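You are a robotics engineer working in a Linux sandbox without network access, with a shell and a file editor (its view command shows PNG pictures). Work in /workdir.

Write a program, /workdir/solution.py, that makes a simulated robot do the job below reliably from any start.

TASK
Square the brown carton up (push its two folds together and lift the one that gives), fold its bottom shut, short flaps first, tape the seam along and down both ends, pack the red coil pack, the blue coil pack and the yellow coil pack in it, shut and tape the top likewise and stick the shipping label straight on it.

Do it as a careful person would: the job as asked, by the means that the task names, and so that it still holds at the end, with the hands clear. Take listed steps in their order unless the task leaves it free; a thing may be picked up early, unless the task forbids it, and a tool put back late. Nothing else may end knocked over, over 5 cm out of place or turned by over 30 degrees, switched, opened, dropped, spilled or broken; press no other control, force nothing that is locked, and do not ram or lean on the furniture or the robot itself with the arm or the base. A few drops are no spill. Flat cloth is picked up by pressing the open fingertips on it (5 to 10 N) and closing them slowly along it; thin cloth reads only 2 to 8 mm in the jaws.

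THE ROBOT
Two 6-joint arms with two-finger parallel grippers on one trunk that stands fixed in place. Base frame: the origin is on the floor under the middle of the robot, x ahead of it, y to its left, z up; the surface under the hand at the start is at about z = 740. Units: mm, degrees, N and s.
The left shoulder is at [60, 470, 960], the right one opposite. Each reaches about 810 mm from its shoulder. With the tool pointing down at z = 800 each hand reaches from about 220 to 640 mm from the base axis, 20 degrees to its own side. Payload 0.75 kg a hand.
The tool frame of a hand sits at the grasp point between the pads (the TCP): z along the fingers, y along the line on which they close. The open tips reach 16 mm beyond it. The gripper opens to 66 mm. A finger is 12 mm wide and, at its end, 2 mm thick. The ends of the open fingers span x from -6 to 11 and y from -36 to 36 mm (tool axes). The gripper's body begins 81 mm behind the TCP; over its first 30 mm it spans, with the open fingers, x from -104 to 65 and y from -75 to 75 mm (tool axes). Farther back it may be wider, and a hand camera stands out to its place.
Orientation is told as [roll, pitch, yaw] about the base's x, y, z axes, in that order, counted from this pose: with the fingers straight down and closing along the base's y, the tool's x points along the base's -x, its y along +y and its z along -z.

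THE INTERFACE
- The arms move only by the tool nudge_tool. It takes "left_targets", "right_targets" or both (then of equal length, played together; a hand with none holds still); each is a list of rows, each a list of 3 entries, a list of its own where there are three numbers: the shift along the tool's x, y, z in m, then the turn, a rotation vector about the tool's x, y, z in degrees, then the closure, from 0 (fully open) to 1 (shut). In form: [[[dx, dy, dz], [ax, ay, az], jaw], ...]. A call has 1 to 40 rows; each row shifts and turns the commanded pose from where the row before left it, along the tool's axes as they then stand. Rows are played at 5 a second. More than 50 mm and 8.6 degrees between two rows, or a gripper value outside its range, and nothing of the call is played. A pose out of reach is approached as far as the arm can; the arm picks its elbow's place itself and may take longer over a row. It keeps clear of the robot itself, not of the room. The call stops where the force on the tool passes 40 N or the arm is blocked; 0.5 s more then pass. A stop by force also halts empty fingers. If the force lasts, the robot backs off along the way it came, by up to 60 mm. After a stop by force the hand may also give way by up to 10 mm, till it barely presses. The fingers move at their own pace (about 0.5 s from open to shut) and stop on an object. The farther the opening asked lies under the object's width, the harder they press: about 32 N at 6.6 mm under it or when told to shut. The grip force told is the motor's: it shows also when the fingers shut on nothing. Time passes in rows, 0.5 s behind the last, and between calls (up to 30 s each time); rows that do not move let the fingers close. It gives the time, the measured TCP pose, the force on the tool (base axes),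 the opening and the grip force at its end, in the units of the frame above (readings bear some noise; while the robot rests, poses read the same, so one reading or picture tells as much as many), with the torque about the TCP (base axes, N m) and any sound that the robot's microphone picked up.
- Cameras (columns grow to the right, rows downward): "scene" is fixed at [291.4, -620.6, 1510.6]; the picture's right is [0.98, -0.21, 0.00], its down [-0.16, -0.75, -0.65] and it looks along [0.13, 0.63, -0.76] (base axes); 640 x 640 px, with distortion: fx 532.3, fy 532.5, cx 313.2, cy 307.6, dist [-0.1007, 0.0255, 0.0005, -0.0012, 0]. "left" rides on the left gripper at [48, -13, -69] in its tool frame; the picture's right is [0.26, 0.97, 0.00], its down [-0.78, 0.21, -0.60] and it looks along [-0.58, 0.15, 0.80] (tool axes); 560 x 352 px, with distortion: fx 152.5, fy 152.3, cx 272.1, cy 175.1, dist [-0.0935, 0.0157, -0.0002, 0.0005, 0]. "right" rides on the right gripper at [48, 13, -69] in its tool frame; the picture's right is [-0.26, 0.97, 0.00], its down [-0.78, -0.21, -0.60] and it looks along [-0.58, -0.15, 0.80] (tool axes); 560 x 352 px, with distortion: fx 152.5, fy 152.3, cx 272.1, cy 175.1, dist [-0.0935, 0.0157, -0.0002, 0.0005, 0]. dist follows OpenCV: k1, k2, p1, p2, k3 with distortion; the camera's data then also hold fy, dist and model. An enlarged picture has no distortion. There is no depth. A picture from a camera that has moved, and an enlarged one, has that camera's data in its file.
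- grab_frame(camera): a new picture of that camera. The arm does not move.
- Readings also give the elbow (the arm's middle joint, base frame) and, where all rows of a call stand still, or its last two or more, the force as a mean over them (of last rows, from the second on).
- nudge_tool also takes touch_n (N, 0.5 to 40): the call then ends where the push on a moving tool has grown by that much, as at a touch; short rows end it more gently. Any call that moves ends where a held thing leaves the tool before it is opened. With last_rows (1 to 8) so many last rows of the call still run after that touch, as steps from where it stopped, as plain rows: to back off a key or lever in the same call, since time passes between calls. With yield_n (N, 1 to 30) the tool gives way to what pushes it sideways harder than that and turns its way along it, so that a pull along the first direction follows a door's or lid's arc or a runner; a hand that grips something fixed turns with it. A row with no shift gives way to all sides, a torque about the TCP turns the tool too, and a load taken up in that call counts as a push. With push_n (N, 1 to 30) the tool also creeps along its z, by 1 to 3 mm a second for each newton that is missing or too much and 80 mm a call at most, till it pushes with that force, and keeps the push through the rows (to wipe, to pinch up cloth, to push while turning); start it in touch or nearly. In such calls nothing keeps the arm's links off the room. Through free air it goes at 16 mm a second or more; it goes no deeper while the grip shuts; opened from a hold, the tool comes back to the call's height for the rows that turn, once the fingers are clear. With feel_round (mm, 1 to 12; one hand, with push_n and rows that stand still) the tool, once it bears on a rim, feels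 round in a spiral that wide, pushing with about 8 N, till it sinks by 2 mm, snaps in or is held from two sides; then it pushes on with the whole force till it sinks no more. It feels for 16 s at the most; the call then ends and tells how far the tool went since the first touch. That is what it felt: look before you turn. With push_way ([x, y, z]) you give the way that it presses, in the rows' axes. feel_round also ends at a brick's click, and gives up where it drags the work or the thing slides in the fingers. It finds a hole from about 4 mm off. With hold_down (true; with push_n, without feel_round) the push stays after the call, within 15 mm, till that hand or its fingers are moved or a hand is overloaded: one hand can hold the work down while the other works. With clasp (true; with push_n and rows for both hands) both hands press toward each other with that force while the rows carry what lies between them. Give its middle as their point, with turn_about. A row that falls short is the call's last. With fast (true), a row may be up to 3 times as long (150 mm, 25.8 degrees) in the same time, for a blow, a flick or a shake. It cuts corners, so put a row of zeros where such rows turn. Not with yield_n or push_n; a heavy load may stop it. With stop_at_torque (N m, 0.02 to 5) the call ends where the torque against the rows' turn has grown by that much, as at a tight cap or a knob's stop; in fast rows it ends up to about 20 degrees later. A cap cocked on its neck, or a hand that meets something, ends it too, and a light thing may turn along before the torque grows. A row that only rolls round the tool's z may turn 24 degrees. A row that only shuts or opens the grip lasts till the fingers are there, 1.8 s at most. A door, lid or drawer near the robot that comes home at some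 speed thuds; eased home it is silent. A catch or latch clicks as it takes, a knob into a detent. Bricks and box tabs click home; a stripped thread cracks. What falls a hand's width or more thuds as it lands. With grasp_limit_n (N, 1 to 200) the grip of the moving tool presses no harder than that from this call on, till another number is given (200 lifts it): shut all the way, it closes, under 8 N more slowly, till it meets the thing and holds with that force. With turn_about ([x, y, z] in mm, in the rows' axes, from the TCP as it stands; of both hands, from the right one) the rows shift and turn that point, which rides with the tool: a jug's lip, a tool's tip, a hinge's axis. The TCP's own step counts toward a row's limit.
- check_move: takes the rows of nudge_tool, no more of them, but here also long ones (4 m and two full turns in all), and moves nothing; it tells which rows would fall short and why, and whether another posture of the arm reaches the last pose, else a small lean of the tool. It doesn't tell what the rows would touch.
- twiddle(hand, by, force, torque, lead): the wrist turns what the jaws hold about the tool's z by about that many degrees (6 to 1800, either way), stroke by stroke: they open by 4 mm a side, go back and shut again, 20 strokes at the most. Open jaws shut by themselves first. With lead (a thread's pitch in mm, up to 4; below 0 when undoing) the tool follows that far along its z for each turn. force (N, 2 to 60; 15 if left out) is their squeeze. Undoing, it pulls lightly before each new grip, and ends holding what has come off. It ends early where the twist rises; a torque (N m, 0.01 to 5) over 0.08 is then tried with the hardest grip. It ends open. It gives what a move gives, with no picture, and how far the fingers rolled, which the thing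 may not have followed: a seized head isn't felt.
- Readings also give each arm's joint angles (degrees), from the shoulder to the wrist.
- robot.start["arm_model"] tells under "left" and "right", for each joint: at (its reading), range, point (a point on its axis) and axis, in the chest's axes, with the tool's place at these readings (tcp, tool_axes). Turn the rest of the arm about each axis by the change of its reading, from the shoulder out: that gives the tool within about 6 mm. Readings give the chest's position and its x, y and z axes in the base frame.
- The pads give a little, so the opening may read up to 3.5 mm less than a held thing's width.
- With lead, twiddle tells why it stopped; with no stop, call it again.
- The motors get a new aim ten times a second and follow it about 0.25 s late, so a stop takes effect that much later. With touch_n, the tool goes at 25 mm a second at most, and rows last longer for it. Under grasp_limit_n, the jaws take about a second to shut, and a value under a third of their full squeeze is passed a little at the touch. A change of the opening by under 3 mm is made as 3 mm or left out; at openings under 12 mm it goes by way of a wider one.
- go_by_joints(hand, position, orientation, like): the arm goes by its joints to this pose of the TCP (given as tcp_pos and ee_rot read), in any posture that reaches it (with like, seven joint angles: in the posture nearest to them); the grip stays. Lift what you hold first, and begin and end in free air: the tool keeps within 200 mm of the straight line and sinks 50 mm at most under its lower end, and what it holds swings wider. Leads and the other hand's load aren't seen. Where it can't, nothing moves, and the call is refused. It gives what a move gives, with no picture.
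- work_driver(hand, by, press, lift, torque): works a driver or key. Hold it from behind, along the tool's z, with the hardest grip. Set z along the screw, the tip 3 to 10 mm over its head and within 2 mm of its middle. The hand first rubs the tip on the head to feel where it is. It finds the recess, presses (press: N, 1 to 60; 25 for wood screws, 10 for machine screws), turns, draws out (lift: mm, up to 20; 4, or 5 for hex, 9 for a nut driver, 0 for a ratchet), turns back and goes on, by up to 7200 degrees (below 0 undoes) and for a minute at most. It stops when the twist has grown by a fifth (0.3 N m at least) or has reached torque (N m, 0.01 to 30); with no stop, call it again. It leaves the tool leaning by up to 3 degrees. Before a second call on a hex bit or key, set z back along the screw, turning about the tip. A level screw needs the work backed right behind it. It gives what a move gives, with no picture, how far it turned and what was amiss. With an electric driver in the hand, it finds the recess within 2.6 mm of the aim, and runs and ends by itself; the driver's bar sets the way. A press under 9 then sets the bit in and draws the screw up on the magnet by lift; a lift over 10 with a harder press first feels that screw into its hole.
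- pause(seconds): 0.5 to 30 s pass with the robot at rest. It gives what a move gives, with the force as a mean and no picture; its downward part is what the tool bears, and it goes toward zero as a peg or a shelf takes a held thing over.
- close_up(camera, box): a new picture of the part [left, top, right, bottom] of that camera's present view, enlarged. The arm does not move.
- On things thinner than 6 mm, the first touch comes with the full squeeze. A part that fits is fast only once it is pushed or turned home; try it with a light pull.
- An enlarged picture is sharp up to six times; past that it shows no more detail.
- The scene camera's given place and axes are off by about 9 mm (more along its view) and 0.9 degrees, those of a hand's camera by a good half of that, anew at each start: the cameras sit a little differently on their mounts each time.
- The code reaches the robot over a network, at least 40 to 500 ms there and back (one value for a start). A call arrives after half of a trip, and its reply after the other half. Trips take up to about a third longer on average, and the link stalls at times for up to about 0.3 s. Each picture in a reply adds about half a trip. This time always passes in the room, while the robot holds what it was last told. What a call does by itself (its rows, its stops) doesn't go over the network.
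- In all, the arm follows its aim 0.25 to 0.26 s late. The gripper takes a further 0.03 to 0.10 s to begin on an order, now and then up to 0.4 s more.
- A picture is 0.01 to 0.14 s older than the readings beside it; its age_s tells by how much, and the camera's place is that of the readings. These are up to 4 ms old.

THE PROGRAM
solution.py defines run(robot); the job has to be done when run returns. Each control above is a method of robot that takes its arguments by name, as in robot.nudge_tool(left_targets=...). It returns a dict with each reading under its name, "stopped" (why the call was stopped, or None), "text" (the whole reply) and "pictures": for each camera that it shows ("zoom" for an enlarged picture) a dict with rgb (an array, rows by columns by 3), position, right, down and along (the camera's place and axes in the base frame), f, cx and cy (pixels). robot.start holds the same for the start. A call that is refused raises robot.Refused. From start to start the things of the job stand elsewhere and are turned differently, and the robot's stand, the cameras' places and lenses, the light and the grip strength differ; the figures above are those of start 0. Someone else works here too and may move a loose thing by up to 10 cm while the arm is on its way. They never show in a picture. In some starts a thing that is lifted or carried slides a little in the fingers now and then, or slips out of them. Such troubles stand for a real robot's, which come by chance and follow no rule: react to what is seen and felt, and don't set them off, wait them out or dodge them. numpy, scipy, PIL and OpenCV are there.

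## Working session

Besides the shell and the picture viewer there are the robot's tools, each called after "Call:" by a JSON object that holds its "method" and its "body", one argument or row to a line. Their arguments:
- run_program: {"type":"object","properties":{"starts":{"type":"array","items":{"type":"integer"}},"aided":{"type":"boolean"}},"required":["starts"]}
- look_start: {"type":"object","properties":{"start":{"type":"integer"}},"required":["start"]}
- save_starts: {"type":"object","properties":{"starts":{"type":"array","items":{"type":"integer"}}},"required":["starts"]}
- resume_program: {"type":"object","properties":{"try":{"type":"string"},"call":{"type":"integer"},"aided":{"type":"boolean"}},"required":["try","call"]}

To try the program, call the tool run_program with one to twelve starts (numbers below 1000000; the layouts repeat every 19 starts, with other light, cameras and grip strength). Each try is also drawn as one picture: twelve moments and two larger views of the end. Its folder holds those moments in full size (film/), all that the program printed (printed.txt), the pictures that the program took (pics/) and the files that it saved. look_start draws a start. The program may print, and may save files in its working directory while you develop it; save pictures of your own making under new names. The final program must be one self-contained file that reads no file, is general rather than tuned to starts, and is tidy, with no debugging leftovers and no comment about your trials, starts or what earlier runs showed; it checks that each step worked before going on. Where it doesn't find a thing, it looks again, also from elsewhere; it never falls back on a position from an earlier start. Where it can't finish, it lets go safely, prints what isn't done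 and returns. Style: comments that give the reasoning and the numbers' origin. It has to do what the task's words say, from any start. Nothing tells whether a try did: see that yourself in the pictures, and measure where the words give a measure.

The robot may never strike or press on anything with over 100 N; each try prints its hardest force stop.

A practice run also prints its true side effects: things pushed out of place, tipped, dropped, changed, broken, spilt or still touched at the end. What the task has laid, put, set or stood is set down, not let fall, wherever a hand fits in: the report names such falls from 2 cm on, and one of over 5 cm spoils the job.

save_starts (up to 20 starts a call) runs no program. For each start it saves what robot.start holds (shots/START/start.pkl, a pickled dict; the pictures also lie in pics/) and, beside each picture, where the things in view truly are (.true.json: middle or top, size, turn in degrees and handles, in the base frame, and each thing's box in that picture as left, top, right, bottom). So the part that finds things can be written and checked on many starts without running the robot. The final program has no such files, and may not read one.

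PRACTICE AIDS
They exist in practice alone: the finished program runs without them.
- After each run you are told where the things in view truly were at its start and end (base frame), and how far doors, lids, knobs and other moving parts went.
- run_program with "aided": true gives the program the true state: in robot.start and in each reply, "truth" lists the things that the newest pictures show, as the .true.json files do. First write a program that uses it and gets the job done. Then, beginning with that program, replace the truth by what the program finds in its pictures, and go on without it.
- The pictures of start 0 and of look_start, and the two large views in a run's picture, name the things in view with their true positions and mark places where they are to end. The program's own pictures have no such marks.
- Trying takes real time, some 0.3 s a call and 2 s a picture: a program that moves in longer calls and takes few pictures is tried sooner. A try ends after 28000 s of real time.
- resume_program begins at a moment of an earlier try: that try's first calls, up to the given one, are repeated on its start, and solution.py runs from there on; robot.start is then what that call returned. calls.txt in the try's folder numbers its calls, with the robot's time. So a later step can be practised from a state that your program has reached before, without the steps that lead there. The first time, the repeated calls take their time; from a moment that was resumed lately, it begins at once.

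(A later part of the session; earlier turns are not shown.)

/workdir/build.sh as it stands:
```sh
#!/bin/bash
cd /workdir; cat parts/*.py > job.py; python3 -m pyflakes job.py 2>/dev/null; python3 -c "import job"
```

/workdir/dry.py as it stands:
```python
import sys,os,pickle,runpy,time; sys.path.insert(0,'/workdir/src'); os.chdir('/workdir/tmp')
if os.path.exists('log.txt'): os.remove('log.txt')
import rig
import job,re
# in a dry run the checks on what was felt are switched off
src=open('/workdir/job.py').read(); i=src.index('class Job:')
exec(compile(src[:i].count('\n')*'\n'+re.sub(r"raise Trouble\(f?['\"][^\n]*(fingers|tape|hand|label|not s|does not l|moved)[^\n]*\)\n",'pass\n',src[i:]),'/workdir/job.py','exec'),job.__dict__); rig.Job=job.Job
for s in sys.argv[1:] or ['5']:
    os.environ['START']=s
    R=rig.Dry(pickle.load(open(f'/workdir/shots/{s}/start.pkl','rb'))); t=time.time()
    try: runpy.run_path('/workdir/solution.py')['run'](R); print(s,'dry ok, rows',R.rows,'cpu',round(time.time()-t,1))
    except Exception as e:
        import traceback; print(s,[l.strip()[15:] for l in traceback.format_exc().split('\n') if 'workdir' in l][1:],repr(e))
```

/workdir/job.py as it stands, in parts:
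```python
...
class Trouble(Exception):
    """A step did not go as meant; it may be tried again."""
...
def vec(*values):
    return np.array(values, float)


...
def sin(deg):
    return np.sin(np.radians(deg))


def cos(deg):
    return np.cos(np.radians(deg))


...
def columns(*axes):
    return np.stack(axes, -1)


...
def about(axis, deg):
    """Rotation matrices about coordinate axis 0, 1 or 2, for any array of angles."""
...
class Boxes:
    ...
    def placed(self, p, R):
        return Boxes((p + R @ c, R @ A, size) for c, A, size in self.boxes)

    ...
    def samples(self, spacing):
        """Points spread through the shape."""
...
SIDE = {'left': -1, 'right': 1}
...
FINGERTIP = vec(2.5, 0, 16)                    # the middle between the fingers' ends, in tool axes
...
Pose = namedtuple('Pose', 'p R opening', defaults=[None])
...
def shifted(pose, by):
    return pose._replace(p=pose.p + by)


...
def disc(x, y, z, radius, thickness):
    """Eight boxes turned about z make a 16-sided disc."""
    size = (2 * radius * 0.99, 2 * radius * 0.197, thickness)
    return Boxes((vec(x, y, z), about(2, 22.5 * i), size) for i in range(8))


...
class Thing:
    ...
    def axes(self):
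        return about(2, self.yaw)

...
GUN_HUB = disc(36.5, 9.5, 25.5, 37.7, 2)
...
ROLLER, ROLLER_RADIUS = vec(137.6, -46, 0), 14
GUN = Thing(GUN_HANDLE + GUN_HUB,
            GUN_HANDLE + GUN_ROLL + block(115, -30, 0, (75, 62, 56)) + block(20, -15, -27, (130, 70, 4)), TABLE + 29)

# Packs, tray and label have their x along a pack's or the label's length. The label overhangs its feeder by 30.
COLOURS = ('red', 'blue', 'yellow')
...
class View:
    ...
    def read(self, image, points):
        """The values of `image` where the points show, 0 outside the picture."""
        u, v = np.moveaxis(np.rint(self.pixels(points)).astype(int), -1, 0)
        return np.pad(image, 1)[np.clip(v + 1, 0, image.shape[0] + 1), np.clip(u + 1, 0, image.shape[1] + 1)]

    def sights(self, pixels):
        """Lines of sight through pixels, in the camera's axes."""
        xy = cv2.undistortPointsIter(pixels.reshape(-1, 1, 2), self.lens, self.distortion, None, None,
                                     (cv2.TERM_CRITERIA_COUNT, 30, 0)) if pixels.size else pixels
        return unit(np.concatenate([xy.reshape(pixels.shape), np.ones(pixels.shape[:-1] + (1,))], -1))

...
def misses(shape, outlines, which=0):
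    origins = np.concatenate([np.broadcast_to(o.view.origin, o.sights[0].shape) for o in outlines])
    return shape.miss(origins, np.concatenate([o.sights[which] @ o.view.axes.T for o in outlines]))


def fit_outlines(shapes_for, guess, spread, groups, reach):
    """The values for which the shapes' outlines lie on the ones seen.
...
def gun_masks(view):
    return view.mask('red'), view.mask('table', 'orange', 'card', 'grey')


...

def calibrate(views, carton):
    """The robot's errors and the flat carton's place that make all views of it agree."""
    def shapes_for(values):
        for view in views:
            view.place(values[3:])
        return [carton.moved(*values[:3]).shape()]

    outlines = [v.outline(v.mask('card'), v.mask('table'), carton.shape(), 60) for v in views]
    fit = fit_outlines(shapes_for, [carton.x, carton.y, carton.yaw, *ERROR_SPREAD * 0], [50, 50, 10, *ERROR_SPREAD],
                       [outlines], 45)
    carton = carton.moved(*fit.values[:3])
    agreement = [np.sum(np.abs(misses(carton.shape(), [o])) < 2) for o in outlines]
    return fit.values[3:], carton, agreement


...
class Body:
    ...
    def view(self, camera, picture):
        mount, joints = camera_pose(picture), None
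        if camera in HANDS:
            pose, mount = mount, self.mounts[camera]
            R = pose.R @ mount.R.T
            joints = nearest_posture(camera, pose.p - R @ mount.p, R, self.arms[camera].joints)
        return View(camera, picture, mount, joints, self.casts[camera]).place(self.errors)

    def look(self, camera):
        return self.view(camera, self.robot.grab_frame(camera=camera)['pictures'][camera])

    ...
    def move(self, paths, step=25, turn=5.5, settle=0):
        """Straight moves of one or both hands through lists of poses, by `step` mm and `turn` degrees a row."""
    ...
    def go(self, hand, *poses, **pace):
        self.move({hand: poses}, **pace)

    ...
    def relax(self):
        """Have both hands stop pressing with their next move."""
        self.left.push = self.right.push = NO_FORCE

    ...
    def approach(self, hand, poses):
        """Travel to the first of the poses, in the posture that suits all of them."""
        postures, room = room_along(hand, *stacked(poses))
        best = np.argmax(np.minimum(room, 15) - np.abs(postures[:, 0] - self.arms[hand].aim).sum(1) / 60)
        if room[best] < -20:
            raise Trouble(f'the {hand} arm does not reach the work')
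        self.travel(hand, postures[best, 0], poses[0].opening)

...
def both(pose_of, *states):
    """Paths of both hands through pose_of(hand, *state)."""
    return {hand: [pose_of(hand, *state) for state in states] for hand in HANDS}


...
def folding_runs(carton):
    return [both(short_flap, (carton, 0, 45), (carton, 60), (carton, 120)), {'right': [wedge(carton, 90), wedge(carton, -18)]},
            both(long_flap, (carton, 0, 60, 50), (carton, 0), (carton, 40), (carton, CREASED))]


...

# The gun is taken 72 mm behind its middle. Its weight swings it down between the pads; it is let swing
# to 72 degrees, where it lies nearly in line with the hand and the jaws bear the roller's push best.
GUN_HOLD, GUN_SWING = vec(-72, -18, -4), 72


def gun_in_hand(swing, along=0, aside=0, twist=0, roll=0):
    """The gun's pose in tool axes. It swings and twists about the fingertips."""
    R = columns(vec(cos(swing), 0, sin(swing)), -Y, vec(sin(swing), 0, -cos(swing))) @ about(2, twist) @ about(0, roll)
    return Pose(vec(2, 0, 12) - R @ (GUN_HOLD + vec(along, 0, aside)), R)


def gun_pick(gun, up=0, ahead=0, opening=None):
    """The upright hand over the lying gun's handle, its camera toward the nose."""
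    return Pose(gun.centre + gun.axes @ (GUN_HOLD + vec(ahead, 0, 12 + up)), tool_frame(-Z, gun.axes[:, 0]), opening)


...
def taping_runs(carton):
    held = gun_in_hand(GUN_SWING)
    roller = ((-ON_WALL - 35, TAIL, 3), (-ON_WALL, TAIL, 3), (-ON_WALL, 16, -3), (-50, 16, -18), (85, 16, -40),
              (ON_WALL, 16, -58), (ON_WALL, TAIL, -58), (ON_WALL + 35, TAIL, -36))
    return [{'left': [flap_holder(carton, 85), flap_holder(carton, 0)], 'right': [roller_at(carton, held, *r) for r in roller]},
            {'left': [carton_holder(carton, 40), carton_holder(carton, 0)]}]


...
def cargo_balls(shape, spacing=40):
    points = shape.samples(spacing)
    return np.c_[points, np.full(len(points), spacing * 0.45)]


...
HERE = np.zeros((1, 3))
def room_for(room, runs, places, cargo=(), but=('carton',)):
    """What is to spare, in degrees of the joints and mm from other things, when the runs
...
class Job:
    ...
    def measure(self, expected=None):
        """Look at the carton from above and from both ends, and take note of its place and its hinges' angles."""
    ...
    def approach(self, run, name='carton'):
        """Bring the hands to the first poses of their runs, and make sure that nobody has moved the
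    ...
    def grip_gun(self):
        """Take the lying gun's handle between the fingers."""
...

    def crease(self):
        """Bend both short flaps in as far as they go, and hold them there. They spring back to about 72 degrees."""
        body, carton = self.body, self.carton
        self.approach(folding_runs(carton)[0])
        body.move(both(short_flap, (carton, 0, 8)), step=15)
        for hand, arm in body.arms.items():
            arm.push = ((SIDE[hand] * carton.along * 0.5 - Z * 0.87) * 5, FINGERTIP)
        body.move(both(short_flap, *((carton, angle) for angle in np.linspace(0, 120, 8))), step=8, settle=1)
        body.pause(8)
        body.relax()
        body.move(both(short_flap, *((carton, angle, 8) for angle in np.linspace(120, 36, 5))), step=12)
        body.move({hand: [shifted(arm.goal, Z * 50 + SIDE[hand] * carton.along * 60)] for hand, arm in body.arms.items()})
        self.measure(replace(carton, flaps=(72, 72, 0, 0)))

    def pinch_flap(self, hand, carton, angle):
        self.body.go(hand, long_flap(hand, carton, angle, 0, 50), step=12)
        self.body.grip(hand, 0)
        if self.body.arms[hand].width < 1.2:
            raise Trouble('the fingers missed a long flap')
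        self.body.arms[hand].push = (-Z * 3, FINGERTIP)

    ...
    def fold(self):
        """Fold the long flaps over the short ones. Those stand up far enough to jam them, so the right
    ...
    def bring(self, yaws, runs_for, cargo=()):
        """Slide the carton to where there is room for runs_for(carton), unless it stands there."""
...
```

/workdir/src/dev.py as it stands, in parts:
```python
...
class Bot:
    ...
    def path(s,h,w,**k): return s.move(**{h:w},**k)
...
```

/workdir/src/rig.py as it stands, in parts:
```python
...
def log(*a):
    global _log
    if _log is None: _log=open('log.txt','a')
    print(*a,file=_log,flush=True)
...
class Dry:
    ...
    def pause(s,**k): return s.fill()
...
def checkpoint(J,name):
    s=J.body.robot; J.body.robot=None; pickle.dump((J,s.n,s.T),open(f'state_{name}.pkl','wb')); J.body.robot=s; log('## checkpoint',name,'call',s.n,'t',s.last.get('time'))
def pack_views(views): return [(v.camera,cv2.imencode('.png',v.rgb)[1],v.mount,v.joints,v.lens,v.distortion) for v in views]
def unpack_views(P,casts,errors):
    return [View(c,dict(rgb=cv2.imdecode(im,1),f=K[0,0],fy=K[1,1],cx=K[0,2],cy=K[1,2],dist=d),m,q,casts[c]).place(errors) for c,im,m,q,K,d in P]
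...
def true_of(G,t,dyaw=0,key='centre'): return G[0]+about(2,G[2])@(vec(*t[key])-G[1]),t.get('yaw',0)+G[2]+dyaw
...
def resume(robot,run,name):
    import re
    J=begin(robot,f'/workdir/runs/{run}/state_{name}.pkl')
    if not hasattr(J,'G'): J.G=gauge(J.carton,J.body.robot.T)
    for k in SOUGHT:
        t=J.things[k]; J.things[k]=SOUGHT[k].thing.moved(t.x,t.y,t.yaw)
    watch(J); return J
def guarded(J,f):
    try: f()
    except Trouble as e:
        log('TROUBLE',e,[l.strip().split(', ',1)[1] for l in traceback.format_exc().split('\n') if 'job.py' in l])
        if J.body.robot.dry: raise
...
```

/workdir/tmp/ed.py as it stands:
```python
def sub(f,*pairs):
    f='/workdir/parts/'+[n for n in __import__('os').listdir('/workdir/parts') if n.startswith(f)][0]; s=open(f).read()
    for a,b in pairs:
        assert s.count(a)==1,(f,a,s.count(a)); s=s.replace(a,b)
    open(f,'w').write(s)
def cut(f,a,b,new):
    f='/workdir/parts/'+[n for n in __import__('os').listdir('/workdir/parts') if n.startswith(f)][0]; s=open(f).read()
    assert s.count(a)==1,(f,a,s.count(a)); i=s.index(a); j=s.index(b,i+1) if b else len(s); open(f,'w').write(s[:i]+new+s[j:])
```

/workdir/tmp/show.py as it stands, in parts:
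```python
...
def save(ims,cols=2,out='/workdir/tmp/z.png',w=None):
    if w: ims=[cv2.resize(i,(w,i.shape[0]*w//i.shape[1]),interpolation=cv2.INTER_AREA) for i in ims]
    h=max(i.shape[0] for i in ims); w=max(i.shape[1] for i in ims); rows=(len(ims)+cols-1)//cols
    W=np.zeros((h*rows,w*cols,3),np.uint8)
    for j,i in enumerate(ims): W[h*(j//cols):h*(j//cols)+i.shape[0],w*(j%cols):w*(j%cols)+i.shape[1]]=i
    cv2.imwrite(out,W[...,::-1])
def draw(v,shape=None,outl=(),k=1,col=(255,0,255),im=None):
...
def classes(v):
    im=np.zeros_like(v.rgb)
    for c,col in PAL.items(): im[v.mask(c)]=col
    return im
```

```bash
cd /workdir
python3 - <<'E'
import sys; sys.path.insert(0,'tmp')
from ed import *
cut('80','    def crease(self):','    def pinch_flap','''    def true_up(self):
        """Squeeze the standing sleeve across its longer diagonal. A few degrees out of square,
        the short flaps would catch on the long ones."""
        body = self.body
        for _ in range(3):
            carton, squared = self.carton, replace(self.carton, wall=91)
            if carton.wall > 87.5:
                return
            self.approach(both(corner_cradle, (carton, 45, 60), (carton, 30), (squared,)))
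            body.move(both(corner_cradle, (carton, 30)))
            body.move(both(corner_cradle, (squared,)), step=5, settle=4)
            body.move(both(corner_cradle, (squared, 25)), step=5)
            body.move(both(corner_cradle, (squared, 45, 60)))
            self.measure(squared)
        raise Trouble('the carton does not stay square')

    def crease(self):
        """Bend both short flaps in as far as they go, and hold them there. They spring back to about 72 degrees."""
        body, carton = self.body, self.carton
        self.approach(folding_runs(carton)[0])
        body.move(both(short_flap, (carton, 0, 8)), step=15)
        for start, end, force in ((0, 50, 2), (50, 95, 2.5), (95, 120, 4)):
            for hand, arm in body.arms.items():
                arm.push = ((-SIDE[hand] * carton.along * cos(end) - Z * sin(end)) * force, FINGERTIP)
            body.move(both(short_flap, *((carton, angle) for angle in np.linspace(start, end, 4))), step=8, settle=1)
        body.pause(8)
        body.relax()
        body.move(both(short_flap, *((carton, angle, 8) for angle in np.linspace(120, 36, 5))), step=12)
        body.move({hand: [shifted(arm.goal, Z * 50 + SIDE[hand] * carton.along * 60)] for hand, arm in body.arms.items()})
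        if min(self.measure(replace(carton, flaps=(72, 72, 0, 0))).flaps[:2]) < 58:
            raise Trouble('a short flap is not creased')

''')
E
./build.sh
cat > solution.py <<'E'
import sys; sys.path.insert(0,'/workdir/src')
from rig import *
def run(robot):
    J=resume(robot,'071_start14','bottomup'); body=J.body
    def steps():
        J.true_up(); J.crease(); checkpoint(J,'creased'); J.fold(); checkpoint(J,'folded')
        held=gun_in_hand(GUN_SWING)
        J.bring(range(-55,-14,5),taping_runs,[('right',cargo_balls(GUN.body.placed(held.p,held.R)))]); checkpoint(J,'brought')
    guarded(J,steps)
E
python3 dry.py 14; cat tmp/log.txt
```

```text
14 dry ok, rows 590 cpu 4.6
## checkpoint creased call 145 t None
## checkpoint folded call 176 t None
## checkpoint brought call 195 t None
```

Call:
{"method": "resume_program", "body": {
  "try": "071_start14",
  "call": 110,
  "aided": true
}}

```text
start 14: the program ran to its end; ended at 461 s after 102 calls; force stops 0; side effects: none; picture: runs/075_start14/film.png
truly, at the start (base frame, mm): brown carton middle [472.0, -173.0, 742.0], turned -104.0 degrees; red coil pack middle [475.0, 210.0, 766.0], turned -95.0 degrees; brown carton inside top [429.0, -163.0, 818.0], turned -104.0 degrees; blue coil pack middle [465.0, 123.0, 766.0], turned -97.0 degrees; yellow coil pack middle [455.0, 35.0, 766.0], turned -94.0 degrees; shipping label middle [683.0, -325.0, 815.0], turned -75.0 degrees; brown carton back bottom flap middle [351.0, -298.0, 751.0], turned to 0.0 degrees (shut 90.0, open 0.0); brown carton front bottom flap middle [386.0, -152.0, 742.0], turned to 0.0 degrees (shut 90.0, open 0.0); brown carton left bottom flap middle [398.0, -119.0, 748.0], turned to 0.0 degrees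 (shut 90.0, open 0.0); brown carton back wall middle [437.0, -319.0, 751.0], turned to 178.0 degrees (shut 90.0, open 0.0); brown carton left wall middle [481.0, -139.0, 748.0], turned to 2.0 degrees (shut 90.0, open 0.0); grey pack tray middle [465.0, 123.0, 747.0], turned -96.0 degrees; brown carton back top flap middle [523.0, -340.0, 751.0], turned to 0.0 degrees (shut 90.0, open 0.0); brown carton front top flap middle [559.0, -194.0, 742.0], turned to 0.0 degrees (shut 90.0, open 0.0); brown carton left top flap middle [563.0, -159.0, 748.0], turned to 0.0 degrees (shut 90.0, open 0.0); label feeder middle [708.0, -318.0, 777.0], turned -75.0 degrees
truly, at the end (base frame, mm): brown carton middle [331.0, -271.0, 866.0], turned -44.0 degrees; red coil pack middle [475.0, 210.0, 766.0], turned -95.0 degrees; brown carton inside top [384.0, -216.0, 911.0], turned -44.0 degrees; blue coil pack middle [465.0, 123.0, 766.0], turned -97.0 degrees; yellow coil pack middle [456.0, 39.0, 766.0], turned -95.0 degrees; shipping label middle [683.0, -325.0, 815.0], turned -75.0 degrees; brown carton left bottom flap middle [331.0, -165.0, 916.0], turned to 86.2 degrees (shut 90.0, open 0.0); brown carton right bottom flap middle [438.0, -267.0, 915.0], turned to 86.6 degrees (shut 90.0, open 0.0); brown carton front bottom flap middle [348.0, -253.0, 946.0], turned to 40.6 degrees (shut 90.0, open 0.0); brown carton left wall middle [304.0, -138.0, 866.0], turned to 89.7 degrees (shut 90.0, open 0.0); brown carton back bottom flap middle [419.0, -180.0, 944.0], turned to 44.5 degrees (shut 90.0, open 0.0); brown carton right wall middle [465.0, -293.0, 866.0], turned to 89.7 degrees (shut 90.0, open 0.0); brown carton left top flap middle [305.0, -139.0, 782.0], turned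 to 1.2 degrees (shut 90.0, open 0.0); brown carton back wall middle [438.0, -161.0, 866.0], turned to 90.3 degrees (shut 90.0, open 0.0); brown carton right top flap middle [465.0, -294.0, 782.0], turned to -0.0 degrees (shut 90.0, open 0.0); brown carton front top flap middle [331.0, -271.0, 778.0], turned to 0.7 degrees (shut 90.0, open 0.0)
truly, parts that move: brown carton back bottom flap turns from 90 (shut) to 0 (open) degrees: 0 at the start, -0.7 to 78.8 on the way, 44.5 at the end; brown carton front bottom flap turns from 90 (shut) to 0 (open) degrees: 0 at the start, -1.3 to 72.1 on the way, 40.6 at the end; brown carton left bottom flap turns from 90 (shut) to 0 (open) degrees: 0 at the start, 0 to 126.7 on the way, 86.2 at the end; brown carton back wall turns from 90 (shut) to 0 (open) degrees: 178 at the start, 89 to 178 on the way, 90.3 at the end; brown carton left wall turns from 90 (shut) to 0 (open) degrees: 2 at the start, 2 to 91 on the way, 89.7 at the end; brown carton back top flap turns from 90 (shut) to 0 (open) degrees: 0 at the start, -0.8 to 2.4 on the way, -0.1 at the end; brown carton front top flap turns from 90 (shut) to 0 (open) degrees: 0 at the start, -1.5 to 2.2 on the way, 0.7 at the end; brown carton left top flap turns from 90 (shut) to 0 (open) degrees: 0 at the start, 0 to 1.3 on the way, 1.2 at the end
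```

```bash
cd /workdir && cat $(ls -d runs/* | tail -1)/log.txt
```

```text
[127] seen (398.2,-146.7) -89.4 w90 f[ 1 -1 -5  1] 0.97 d [ 2. -2.] true [ 396.6 -147.3  866. ] -89.1 lb0 rb0 Fb0 bb0 lt1 rt0 Ft1 lw90
[145] seen (396.0,-145.8) -89.2 w90 f[72 77  0  1] 0.96 d [-2.  1.] true [ 396.1 -146.8  866. ] -88.8 lb76 rb75 Fb0 bb0 lt1 rt0 Ft2 lw90
## checkpoint creased call 145 t None
[176] seen (396.6,-145.5) -87.3 w89 f[85 84 44 25] 0.98 d [1. 0.] true [ 398.6 -146.3  866. ] -88.1 rb87 lb86 Fb41 bb46 lt1 Ft-1 rt0 lw90
## checkpoint folded call 176 t None
[195] seen (378.0,-221.1) -39.6 w90 f[85 84 40 50] 0.97 d [-21. -26.] true [ 379.6 -221.7  866. ] -39.4 lb86 rb87 Fb41 bb45 lt1 rt0 Ft0 lw90
[212] seen (377.3,-222.9) -44.3 w89 f[85 84 40 50] 0.95 d [-1. -2.] true [ 379.1 -223.7  866. ] -44.3 lb86 rb87 Fb41 bb44 lt1 rt0 Ft1 lw90
## checkpoint brought call 212 t None
```

```bash
cd /workdir && cat > solution.py <<'E'
import sys; sys.path.insert(0,'/workdir/src')
from rig import *
def truegun(J):
    s=J.body.robot
    if s.dry: return None
    t=s.T['red tape gun']; return t
def run(robot):
    J=resume(robot,'075_start14','brought'); body=J.body
    def snap(tag):
        s=body.robot
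        v=body.look('right'); t=truegun(J); log(tag,t,'w',body.right.width,'F',s.last.get('right_ft_force'))
        if not s.dry:
            z=s.close_up(camera='right',box=[170,40,370,240])['pictures']['zoom']
            pickle.dump(dict(views=pack_views([v]),zoom=z,casts=body.casts,errors=body.errors,T=t,pose=body.right.pose,G=J.G),open(f'g_{tag}.pkl','wb'))
    def steps():
        held=gun_in_hand(GUN_SWING)
        log('spare',room_for(J.room,taping_runs(J.carton),HERE,[('right',cargo_balls(GUN.body.placed(held.p,held.R)))]))
        gun=J.grip_gun(); log(gun.x,gun.y,gun.yaw); snap('grip'); checkpoint(J,'gripped')
        body.right.load=(2.5,vec(0,0,12))
        body.go('right',gun_pick(gun,60,10),step=12); body.go('right',gun_pick(gun,170,50),step=15)
        body.right.load=(4.5,vec(0,0,110)); body.go('right',gun_pick(gun,250,70),step=15,settle=3); snap('hang')
        p=body.right.goal
        for a in (10,19):
            body.go('right',p._replace(R=p.R@about(1,a)),turn=3,settle=3); snap(f'tilt{a}')
        body.go('right',p,settle=2); snap('back'); checkpoint(J,'held')
    guarded(J,steps)
E
python3 dry.py 14; cat tmp/log.txt; python3 -c "
from job import *
R=gun_pick(GUN).R; print(R, R@about(1,19))"
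```

```text
14 dry ok, rows 81 cpu 0.3
spare [-0.7]
435.3762751023561 -669.0543769176518 -53.810275997199085
grip None w 22 F None
## checkpoint gripped call 221 t None
hang None w 22 F None
tilt10 None w 22 F None
tilt19 None w 22 F None
back None w 22 F None
## checkpoint held call 231 t None
[[ 1.  0. -0.]
 [ 0. -1. -0.]
 [ 0.  0. -1.]] [[ 0.94551858  0.          0.32556815]
 [ 0.         -1.          0.        ]
 [ 0.32556815  0.         -0.94551858]]
```

Call:
{"method": "resume_program", "body": {
  "try": "075_start14",
  "call": 212,
  "aided": true
}}

```text
start 14: the program ran to its end; ended at 488 s after 24 calls; force stops 0; side effects: order gun is still touched; picture: runs/076_start14/film.png
truly, at the start (base frame, mm): brown carton middle [472.0, -173.0, 742.0], turned -104.0 degrees; red coil pack middle [475.0, 210.0, 766.0], turned -95.0 degrees; brown carton inside top [429.0, -163.0, 818.0], turned -104.0 degrees; blue coil pack middle [465.0, 123.0, 766.0], turned -97.0 degrees; yellow coil pack middle [455.0, 35.0, 766.0], turned -94.0 degrees; shipping label middle [683.0, -325.0, 815.0], turned -75.0 degrees; brown carton back bottom flap middle [351.0, -298.0, 751.0], turned to 0.0 degrees (shut 90.0, open 0.0); brown carton front bottom flap middle [386.0, -152.0, 742.0], turned to 0.0 degrees (shut 90.0, open 0.0); brown carton left bottom flap middle [398.0, -119.0, 748.0], turned to 0.0 degrees (shut 90.0, open 0.0); brown carton back wall middle [437.0, -319.0, 751.0], turned to 178.0 degrees (shut 90.0, open 0.0); brown carton left wall middle [481.0, -139.0, 748.0], turned to 2.0 degrees (shut 90.0, open 0.0); grey pack tray middle [465.0, 123.0, 747.0], turned -96.0 degrees; brown carton back top flap middle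 [523.0, -340.0, 751.0], turned to 0.0 degrees (shut 90.0, open 0.0); brown carton front top flap middle [559.0, -194.0, 742.0], turned to 0.0 degrees (shut 90.0, open 0.0); brown carton left top flap middle [563.0, -159.0, 748.0], turned to 0.0 degrees (shut 90.0, open 0.0); label feeder middle [708.0, -318.0, 777.0], turned -75.0 degrees
truly, at the end (base frame, mm): brown carton middle [331.0, -271.0, 866.0], turned -44.0 degrees; red coil pack middle [475.0, 210.0, 766.0], turned -95.0 degrees; blue coil pack middle [465.0, 123.0, 766.0], turned -97.0 degrees; yellow coil pack middle [456.0, 39.0, 766.0], turned -95.0 degrees; shipping label middle [683.0, -325.0, 815.0], turned -75.0 degrees; red tape gun middle [463.0, -681.0, 957.0], turned -52.0 degrees; brown carton left bottom flap middle [331.0, -165.0, 916.0], turned to 86.2 degrees (shut 90.0, open 0.0); brown carton left wall middle [304.0, -138.0, 866.0], turned to 89.7 degrees (shut 90.0, open 0.0); brown carton front bottom flap middle [348.0, -253.0, 946.0], turned to 40.6 degrees (shut 90.0, open 0.0); brown carton back bottom flap middle [419.0, -180.0, 944.0], turned to 44.5 degrees (shut 90.0, open 0.0); brown carton left top flap middle [305.0, -139.0, 782.0], turned to 1.2 degrees (shut 90.0, open 0.0); brown carton back wall middle [438.0, -161.0, 866.0], turned to 90.3 degrees (shut 90.0, open 0.0); brown carton right bottom flap middle [438.0, -267.0, 915.0], turned to 86.6 degrees (shut 90.0, open 0.0); grey work shirt middle [688.0, -671.0, 786.0], its own corners (two of the hem, then the upper outer ends) [[783.0, -712.0, 742.0], [754.0, -695.0, 741.0], [785.0, -631.0, 770.0], [783.0, -644.0, 744.0]], the middle of its top edge [630.0, -649.0, 820.0], 12% lying open; brown carton front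 top flap middle [331.0, -271.0, 778.0], turned to 0.7 degrees (shut 90.0, open 0.0); brown carton back top flap middle [438.0, -161.0, 778.0], turned to -0.1 degrees (shut 90.0, open 0.0)
truly, parts that move: brown carton back bottom flap turns from 90 (shut) to 0 (open) degrees: 0 at the start, -0.7 to 78.8 on the way, 44.5 at the end; brown carton front bottom flap turns from 90 (shut) to 0 (open) degrees: 0 at the start, -1.3 to 72.1 on the way, 40.6 at the end; brown carton left bottom flap turns from 90 (shut) to 0 (open) degrees: 0 at the start, 0 to 126.7 on the way, 86.2 at the end; brown carton back wall turns from 90 (shut) to 0 (open) degrees: 178 at the start, 89 to 178 on the way, 90.3 at the end; brown carton left wall turns from 90 (shut) to 0 (open) degrees: 2 at the start, 2 to 91 on the way, 89.7 at the end; brown carton back top flap turns from 90 (shut) to 0 (open) degrees: 0 at the start, -0.8 to 2.4 on the way, -0.1 at the end; brown carton front top flap turns from 90 (shut) to 0 (open) degrees: 0 at the start, -0.9 to 1.8 on the way, 0.7 at the end; brown carton left top flap turns from 90 (shut) to 0 (open) degrees: 0 at the start, 0 to 1.3 on the way, 1.2 at the end
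```

```bash
cd /workdir && cat $(ls -d runs/* | tail -1)/log.txt; cat tmp/p2.py tmp/show.py; grep -n "def gun_state" -A14 src/dev.py;  grep -n "def held" -A10 src/dev.py
```

```text
spare [-0.7]
435.3476230235049 -670.5251701878502 -53.90466787593252
grip {'name': 'red tape gun', 'centre': [447.0, -661.0, 769.0], 'size': [307.0, 125.0, 58.0], 'yaw': -52.0, 'tilt': 0, 'foot_top_z': [740.0, 798.0], 'handles': [[375.0, -598.0, 769.0]]} w 21.7 F None
## checkpoint gripped call 222 t None
hang {'name': 'red tape gun', 'centre': [474.0, -699.0, 968.0], 'size': [307.0, 125.0, 58.0], 'yaw': -53.0, 'tilt': 53, 'foot_top_z': [828.0, 1108.0], 'handles': [[426.0, -664.0, 1042.0]]} w 21.7 F None
tilt10 {'name': 'red tape gun', 'centre': [476.0, -700.0, 973.0], 'size': [307.0, 125.0, 58.0], 'yaw': -53.0, 'tilt': 52, 'foot_top_z': [834.0, 1111.0], 'handles': [[427.0, -664.0, 1046.0]]} w 21.7 F None
tilt19 {'name': 'red tape gun', 'centre': [476.0, -700.0, 972.0], 'size': [307.0, 125.0, 58.0], 'yaw': -53.0, 'tilt': 53, 'foot_top_z': [831.0, 1113.0], 'handles': [[429.0, -666.0, 1047.0]]} w 21.7 F None
back {'name': 'red tape gun', 'centre': [463.0, -681.0, 957.0], 'size': [307.0, 125.0, 58.0], 'yaw': -52.0, 'tilt': 73, 'foot_top_z': [801.0, 1112.0], 'handles': [[432.0, -670.0, 1046.0]]} w 21.7 F None
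## checkpoint held call 236 t None
import sys; sys.path.insert(0,'/workdir/src')
from rig import *
RO=pickle.load(open('/workdir/tmp/rooms.pkl','rb')); O=np.zeros((1,3))
def why(r,run):
    o=[]
    for h,poses in run.items():
        q,rm=room_along(h,*stacked(poses)); k=rm.argmax(); q=q[k]
        J=np.c_[np.minimum(q-JOINT_RANGE[0],JOINT_RANGE[1]-q),q[:,2]-41.25,abs(q[:,4])-5]; i,j=np.unravel_index(J.argmin(),J.shape)
        B=hand_balls(h,66); pts=np.array([p.p+B[:,:3]@p.R.T for p in poses])
        d={n:s.distance(pts)-B[:,3] for n,s in {**r.things,'fixed':r.fixed}.items() if n!='carton'}; n=min(d,key=lambda n:d[n].min()); a,b=np.unravel_index(d[n].argmin(),d[n].shape)
        o.append('%s j%d@%d %3d (%3d) %6s p%d b%2d %3d'%(h[0],j,i,J.min(),rm.max(),n,a,b,d[n].min()))
    return ' | '.join(o)
if __name__=='__main__':
  for s,(r,d) in RO.items():
    c=d['carton']; ly=replace(c,wall=90).moved(*(c.centre-75*c.along)[:2],c.yaw)
    sq={'left':[fold_stop(c,12,60),fold_stop(c),fold_stop(c,lean=30)],'right':[fold_lifter(c,2,12,60)]+[fold_lifter(c,a) for a in range(2,137,19)]}
    print('%2d'%s,'%4d'%c.yaw,why(r,sq),' || ',why(r,clasp_runs(ly,BOTTOM_UP,0)))
import sys; sys.path.insert(0,'/workdir')
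from job import *
np.set_printoptions(precision=1,suppress=True,linewidth=200)
def save(ims,cols=2,out='/workdir/tmp/z.png',w=None):
    if w: ims=[cv2.resize(i,(w,i.shape[0]*w//i.shape[1]),interpolation=cv2.INTER_AREA) for i in ims]
    h=max(i.shape[0] for i in ims); w=max(i.shape[1] for i in ims); rows=(len(ims)+cols-1)//cols
    W=np.zeros((h*rows,w*cols,3),np.uint8)
    for j,i in enumerate(ims): W[h*(j//cols):h*(j//cols)+i.shape[0],w*(j%cols):w*(j%cols)+i.shape[1]]=i
    cv2.imwrite(out,W[...,::-1])
def draw(v,shape=None,outl=(),k=1,col=(255,0,255),im=None):
    if im is None: im=cv2.resize(v.rgb,None,fx=k,fy=k,interpolation=cv2.INTER_CUBIC)
    if shape is not None:
      for c,A,h in zip(shape.centres,shape.axes,shape.halves):
        for i in range(3):
            if h[i]<3: continue
            for a,b in itertools.product((-1,1),(-1,1)):
                j,l=(i+1)%3,(i+2)%3; m=c+A[:,j]*h[j]*a+A[:,l]*h[l]*b
                uv=v.pixels(np.linspace(m-A[:,i]*h[i],m+A[:,i]*h[i],12)); uv=uv[(uv!=-9).all(1)]
                if len(uv)>1: cv2.polylines(im,[(((uv+.5)*k-.5)*16).astype(np.int32)],False,col,1,cv2.LINE_AA,4)
    for o in outl:
        for u in v.pixels(v.origin+o.sights[0]@v.axes.T*300): cv2.circle(im,tuple(int(a) for a in (u+.5)*k),1,(0,255,255),-1)
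    return im
PAL={'table':(0,140,60),'card':(190,140,80),'red':(255,0,0),'blue':(0,0,255),'yellow':(255,255,0),'orange':(255,120,0),'grey':(200,200,200)}
def classes(v):
    im=np.zeros_like(v.rgb)
    for c,col in PAL.items(): im[v.mask(c)]=col
    return im
228:def gun_state(b):
229-    """true roller centre and axes from truth"""
230-    g=b.T['red tape gun']; p,R=b.pose('right'); G,_=b.held(); c=V(*g['centre']); d=c-V(*g['handles'][0]); G=R@G
231-    G=Rot.align_vectors([unit(d),G[:,2]],[unit(V(93,18,0)),Z],weights=[100,1])[0].as_matrix()
232-    return c+G@V(137.6,-46,0),G
208:    def held(s,h='right'):
209-        g=s.T['red tape gun']; p,R=s.pose(h); c=R.T@(V(*g['centre'])-p); d=c-R.T@(V(*g['handles'][0])-p)
210-        return hold(math.degrees(math.atan2(d[2],d[0])),c)
211-    def aim(s,h,campos,target,xhint):
212-        a=unit(V(-.58,-.15*SIDE[h],.8)); R=frame(unit(target-campos),x=xhint)@frame(a,x=X).T
213-        return campos-R@V(48,13*SIDE[h],-69),R
214-def gun_axes(d,lean):
215-    w=np.cross(Z,d); l=math.radians(lean); u=-Z*math.cos(l)+d*math.sin(l); return np.stack([u,np.cross(w,u),w],1)
216-def hold(phi,c):
217-    f=math.radians(phi); u=V(math.cos(f),0,math.sin(f)); w=V(math.sin(f),0,-math.cos(f)); G=np.stack([u,np.cross(w,u),w],1)
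218-    return G,V(*c)+G@V(137.6,-46,0)
```

```bash
cd /workdir && cat > tmp/gv.py <<'E'
import sys; sys.path.insert(0,'/workdir/src')
from rig import *
def load(run,tag):
    d=pickle.load(open(f'/workdir/runs/{run}/g_{tag}.pkl','rb')); v=unpack_views(d['views'],d['casts'],d['errors'])[0]
    c=true_of(d['G'],d['T'])[0]; h=d['G'][0]+about(2,d['G'][2])@(vec(*d['T']['handles'][0])-d['G'][1])
    p,R=v.tool[:2]; return d,v,R.T@(c-p),R.T@(h-p)
if __name__=='__main__':
    ims=[]
    for tag,sw in (('grip',0),('hang',53),('tilt10',62),('back',72)):
        d,v,c,h=load('076_start14',tag); H=gun_in_hand(sw); print(tag,c,h,'swing',math.degrees(math.atan2((c-h)[2],(c-h)[0])),'model',H.p,H.p+H.R@vec(-93,-18,0))
        ims.append(draw(v,GUN.form.placed(H.p,H.R).placed(*v.tool[:2]),k=2)[:560,250:850])
    save(ims,2)
E
python3 tmp/gv.py
```

```text
grip [ 76.8 -21.3   6.5] [-16.8  -1.5   7. ] swing -0.32769803131480857 model [ 74. -18.   8.] [-19.   0.   8.]
hang [ 49.9 -20.7  66. ] [-5.3 -2.9 -9.1] swing 53.72377914262423 model [ 48.5 -18.   67.1] [-7.4  0.  -7.2]
tilt10 [ 40.8 -20.8  72.6] [ -2.4  -3.3 -10.1] swing 62.44496574803443 model [ 39.3 -18.   73.7] [-4.3  0.  -8.4]
back [ 27.8 -20.5  78. ] [  1.7  -2.9 -11.6] swing 73.73677920930403 model [ 28.1 -18.   79.2] [-0.7  0.  -9.2]
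```

View /workdir/tmp/z.png

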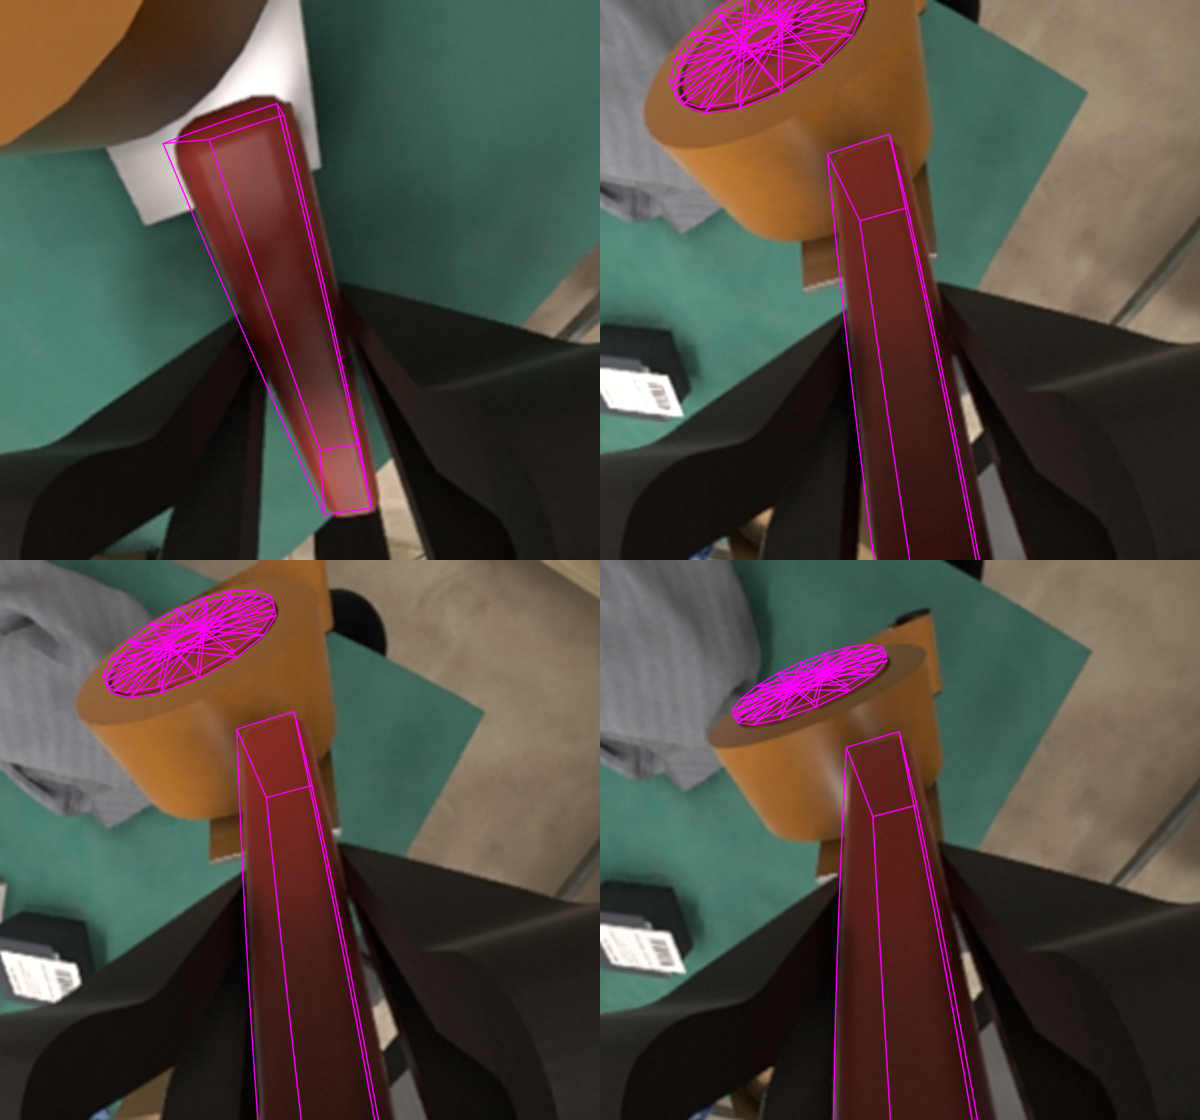

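```bash
cd /workdir && python3 - <<'E'
import sys; sys.path.insert(0,'tmp')
from ed import *
cut('70','# The gun is taken 72 mm','def gun_pick','')
sub('30',('''# Packs, tray and label have their x''','''# The gun is taken 72 mm behind its middle. Its weight swings it down between the pads; it is let swing
# to 72 degrees, where it lies nearly in line with the hand and the jaws bear the roller's push best.
GUN_HOLD, GUN_SWING = vec(-72, -18, -4), 72


def gun_in_hand(swing, along=0, aside=0, twist=0, roll=0):
    """The gun's pose in tool axes. It swings and twists about the fingertips."""
    R = columns(vec(cos(swing), 0, sin(swing)), -Y, vec(sin(swing), 0, -cos(swing))) @ about(2, twist) @ about(0, roll)
    return Pose(vec(2, 0, 12) - R @ (GUN_HOLD + vec(along, 0, aside)), R)


# Packs, tray and label have their x'''))
sub('40',('''def calibrate(views, carton):''','''def find_held_gun(view):
    """The values of gun_in_hand that the right hand's camera shows; None if it shows no gun."""
    def form_for(values):
        return GUN.form.placed(*gun_in_hand(*values)[:2]).placed(*view.tool[:2])

    inside, outside = gun_masks(view)
    swing = max(range(10, 100, 2), key=lambda s: view.read(inside - 1.0 * outside, form_for([s]).samples(10)).mean())
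    outline = view.outline(inside, outside, form_for([swing]), 20)
    fit = fit_outlines(lambda values: [form_for(values)], (swing, 0, 0, 0, 0), (10, 10, 3, 3, 2), [[outline]], 12)
    return fit.values if fit.support > 80 else None


def calibrate(views, carton):'''))
E
./build.sh; cat > tmp/gv2.py <<'E'
from gv import *
import job
ims=[]
for tag,sw in (('hang',53),('tilt10',62),('tilt19',72),('back',72)):
    d,v,c,h=load('076_start14',tag); t=time.time(); x=find_held_gun(v); H=gun_in_hand(*x)
    print(tag,x,'true c',c,'fit',H.p,'h',h,H.p+H.R@vec(-93,-18,0),'roller',H.p+H.R@ROLLER,round(time.time()-t,2))
    S=GUN.form.placed(H.p,H.R).placed(*v.tool[:2]); o=v.outline(*gun_masks(v),S,20); print(o.sights.shape,(abs(misses(S,[o]))<2).sum())
    ims.append(draw(v,None,[o],k=2)[:560,250:850])
    if tag in('hang','back'): ims.append(cv2.resize(classes(v),None,fx=2,fy=2)[:560,250:850])
save(ims,3,w=400)
E
cd tmp; python3 gv2.py
```

```text
hang [56.1 -1.  -0.6  0.8  3.3] true c [ 49.9 -20.7  66. ] fit [ 47.3 -18.7  69.2] h [-5.3 -2.9 -9.1] [-5.4  0.5 -7.1] roller [122.2  25.4 185.4] 0.1
(2, 193, 3) 178
tilt10 [64.1  1.5 -1.5  1.   3.6] true c [ 40.8 -20.8  72.6] fit [ 38.6 -18.8  72.2] h [ -2.4  -3.3 -10.1] [ -2.9   0.7 -10.6] roller [ 96.4  24.8 198. ] 0.1
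(2, 198, 3) 182
tilt19 [74.9 -1.4 -0.3  1.6  2.9] true c [ 27.7 -20.3  78.5] fit [ 26.  -19.8  80.9] h [  1.5  -3.3 -11. ] [ 1.   0.8 -8.1] roller [ 60.1  22.2 215.6] 0.1
(2, 166, 3) 137
back [76.4 -0.2 -1.6  1.   3.5] true c [ 27.8 -20.5  78. ] fit [ 25.4 -18.9  80.3] h [  1.7  -2.9 -11.6] [ 2.5  0.7 -9.5] roller [ 55.1  24.5 215.5] 0.1
(2, 241, 3) 219
```

View /workdir/tmp/z.png

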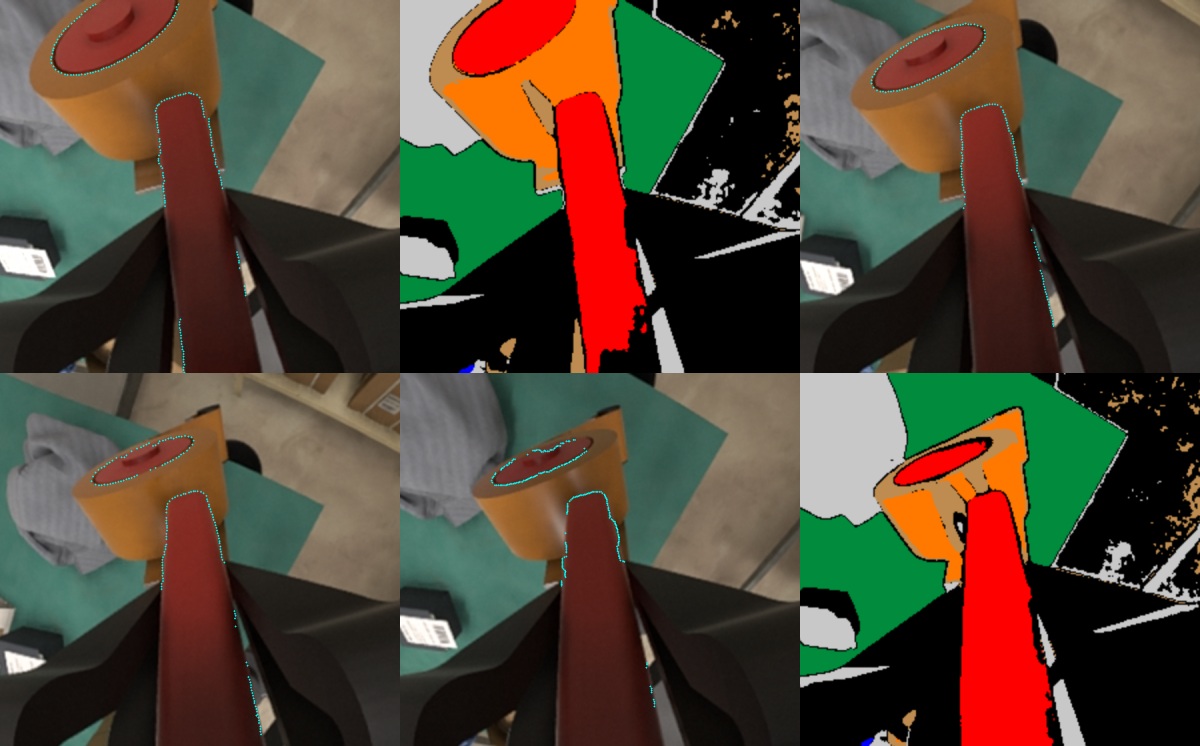

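```bash
cd /workdir && cat > tmp/gv2.py <<'E'
from gv import *
import job
for tag,sw in (('hang',53),('tilt10',62),('tilt19',72),('back',72)):
    d,v,c,h=load('076_start14',tag); s=math.degrees(math.atan2((c-h)[2],(c-h)[0])); print(tag,'true',round(s,1),c,'roller',c+gun_in_hand(s).R@ROLLER)
    for name,form in (('hub',GUN_HUB),('both',GUN.form),('knob',GUN_HUB+disc(36.5,9.5,29,14,6))):
        f=lambda x: form.placed(*gun_in_hand(x[0],x[1],0,x[2])[:2]).placed(*v.tool[:2])
        o=v.outline(*gun_masks(v),f((sw,0,0)),12)
        F=fit_outlines(lambda x:[f(x)],(sw,0,0),(10,10,3),[[o]],10); x=F.values; H=gun_in_hand(x[0],x[1],0,x[2])
        print('   ',name,x,F.doubt,F.support,H.p,'roller',H.p+H.R@ROLLER,np.sqrt(np.median(misses(f(x),[o])**2)).round(2))
E
cd tmp; python3 gv2.py
```

```text
hang true 53.7 [ 49.9 -20.7  66. ] roller [131.3  25.3 177. ]
    hub [54.8 -3.2  0.4] [0.3 1.1 0.4] 150 [ 48.5 -18.6  71.1] roller [127.9  26.4 183.8] 0.23
    both [54.6 -1.6  0.2] [0.3 1.1 0.4] 187 [ 47.9 -18.2  69.6] roller [127.8  27.3 181.9] 1.01
    knob [54.8 -3.2  0.4] [0.3 1.1 0.4] 150 [ 48.5 -18.6  71.1] roller [127.9  26.4 183.8] 0.23
tilt10 true 62.4 [ 40.8 -20.8  72.6] roller [104.4  25.2 194.6]
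    hub [63.4 -2.9  0.2] [0.2 1.3 0.3] 178 [ 39.1 -18.2  77.1] roller [100.9  27.4 200.2] 0.27
    both [63.2 -1.4 -0.2] [0.2 1.3 0.4] 177 [ 38.7 -17.8  75.7] roller [100.7  28.7 198.4] 0.76
    knob [63.4 -2.8  0.1] [0.2 1.3 0.3] 178 [ 39.1 -18.2  77. ] roller [100.8  27.5 200.1] 0.33
tilt19 true 73.7 [ 27.7 -20.3  78.5] roller [ 66.5  25.7 210.5]
    hub [74.5 -4.2  0.4] [0.2 2.1 0.5] 130 [ 26.2 -18.5  84.3] roller [ 63.1  26.7 217.1] 0.33
    both [74.6 -4.5  2. ] [0.3 2.3 0.5] 143 [ 26.  -20.6  84.1] roller [ 63.   20.7 218.1] 1.0
    knob [74.6 -4.8  0.4] [0.3 2.2 0.5] 130 [ 26.2 -18.5  84.8] roller [ 62.9  26.5 217.8] 0.37
back true 73.7 [ 27.8 -20.5  78. ] roller [ 66.4  25.5 210.1]
    hub [75.2 -8.9  1.9] [0.3 2.7 0.7] 109 [ 26.4 -20.7  88.6] roller [ 61.9  20.6 223. ] 0.29
    both [74.6 -3.3  0.6] [0.3 1.7 0.5] 212 [ 25.8 -18.8  83.4] roller [ 62.6  25.7 216.5] 1.13
    knob [75.3 -9.4  2.1] [0.3 2.7 0.6] 106 [ 26.4 -20.9  89. ] roller [ 61.8  20.1 223.6] 0.32
```

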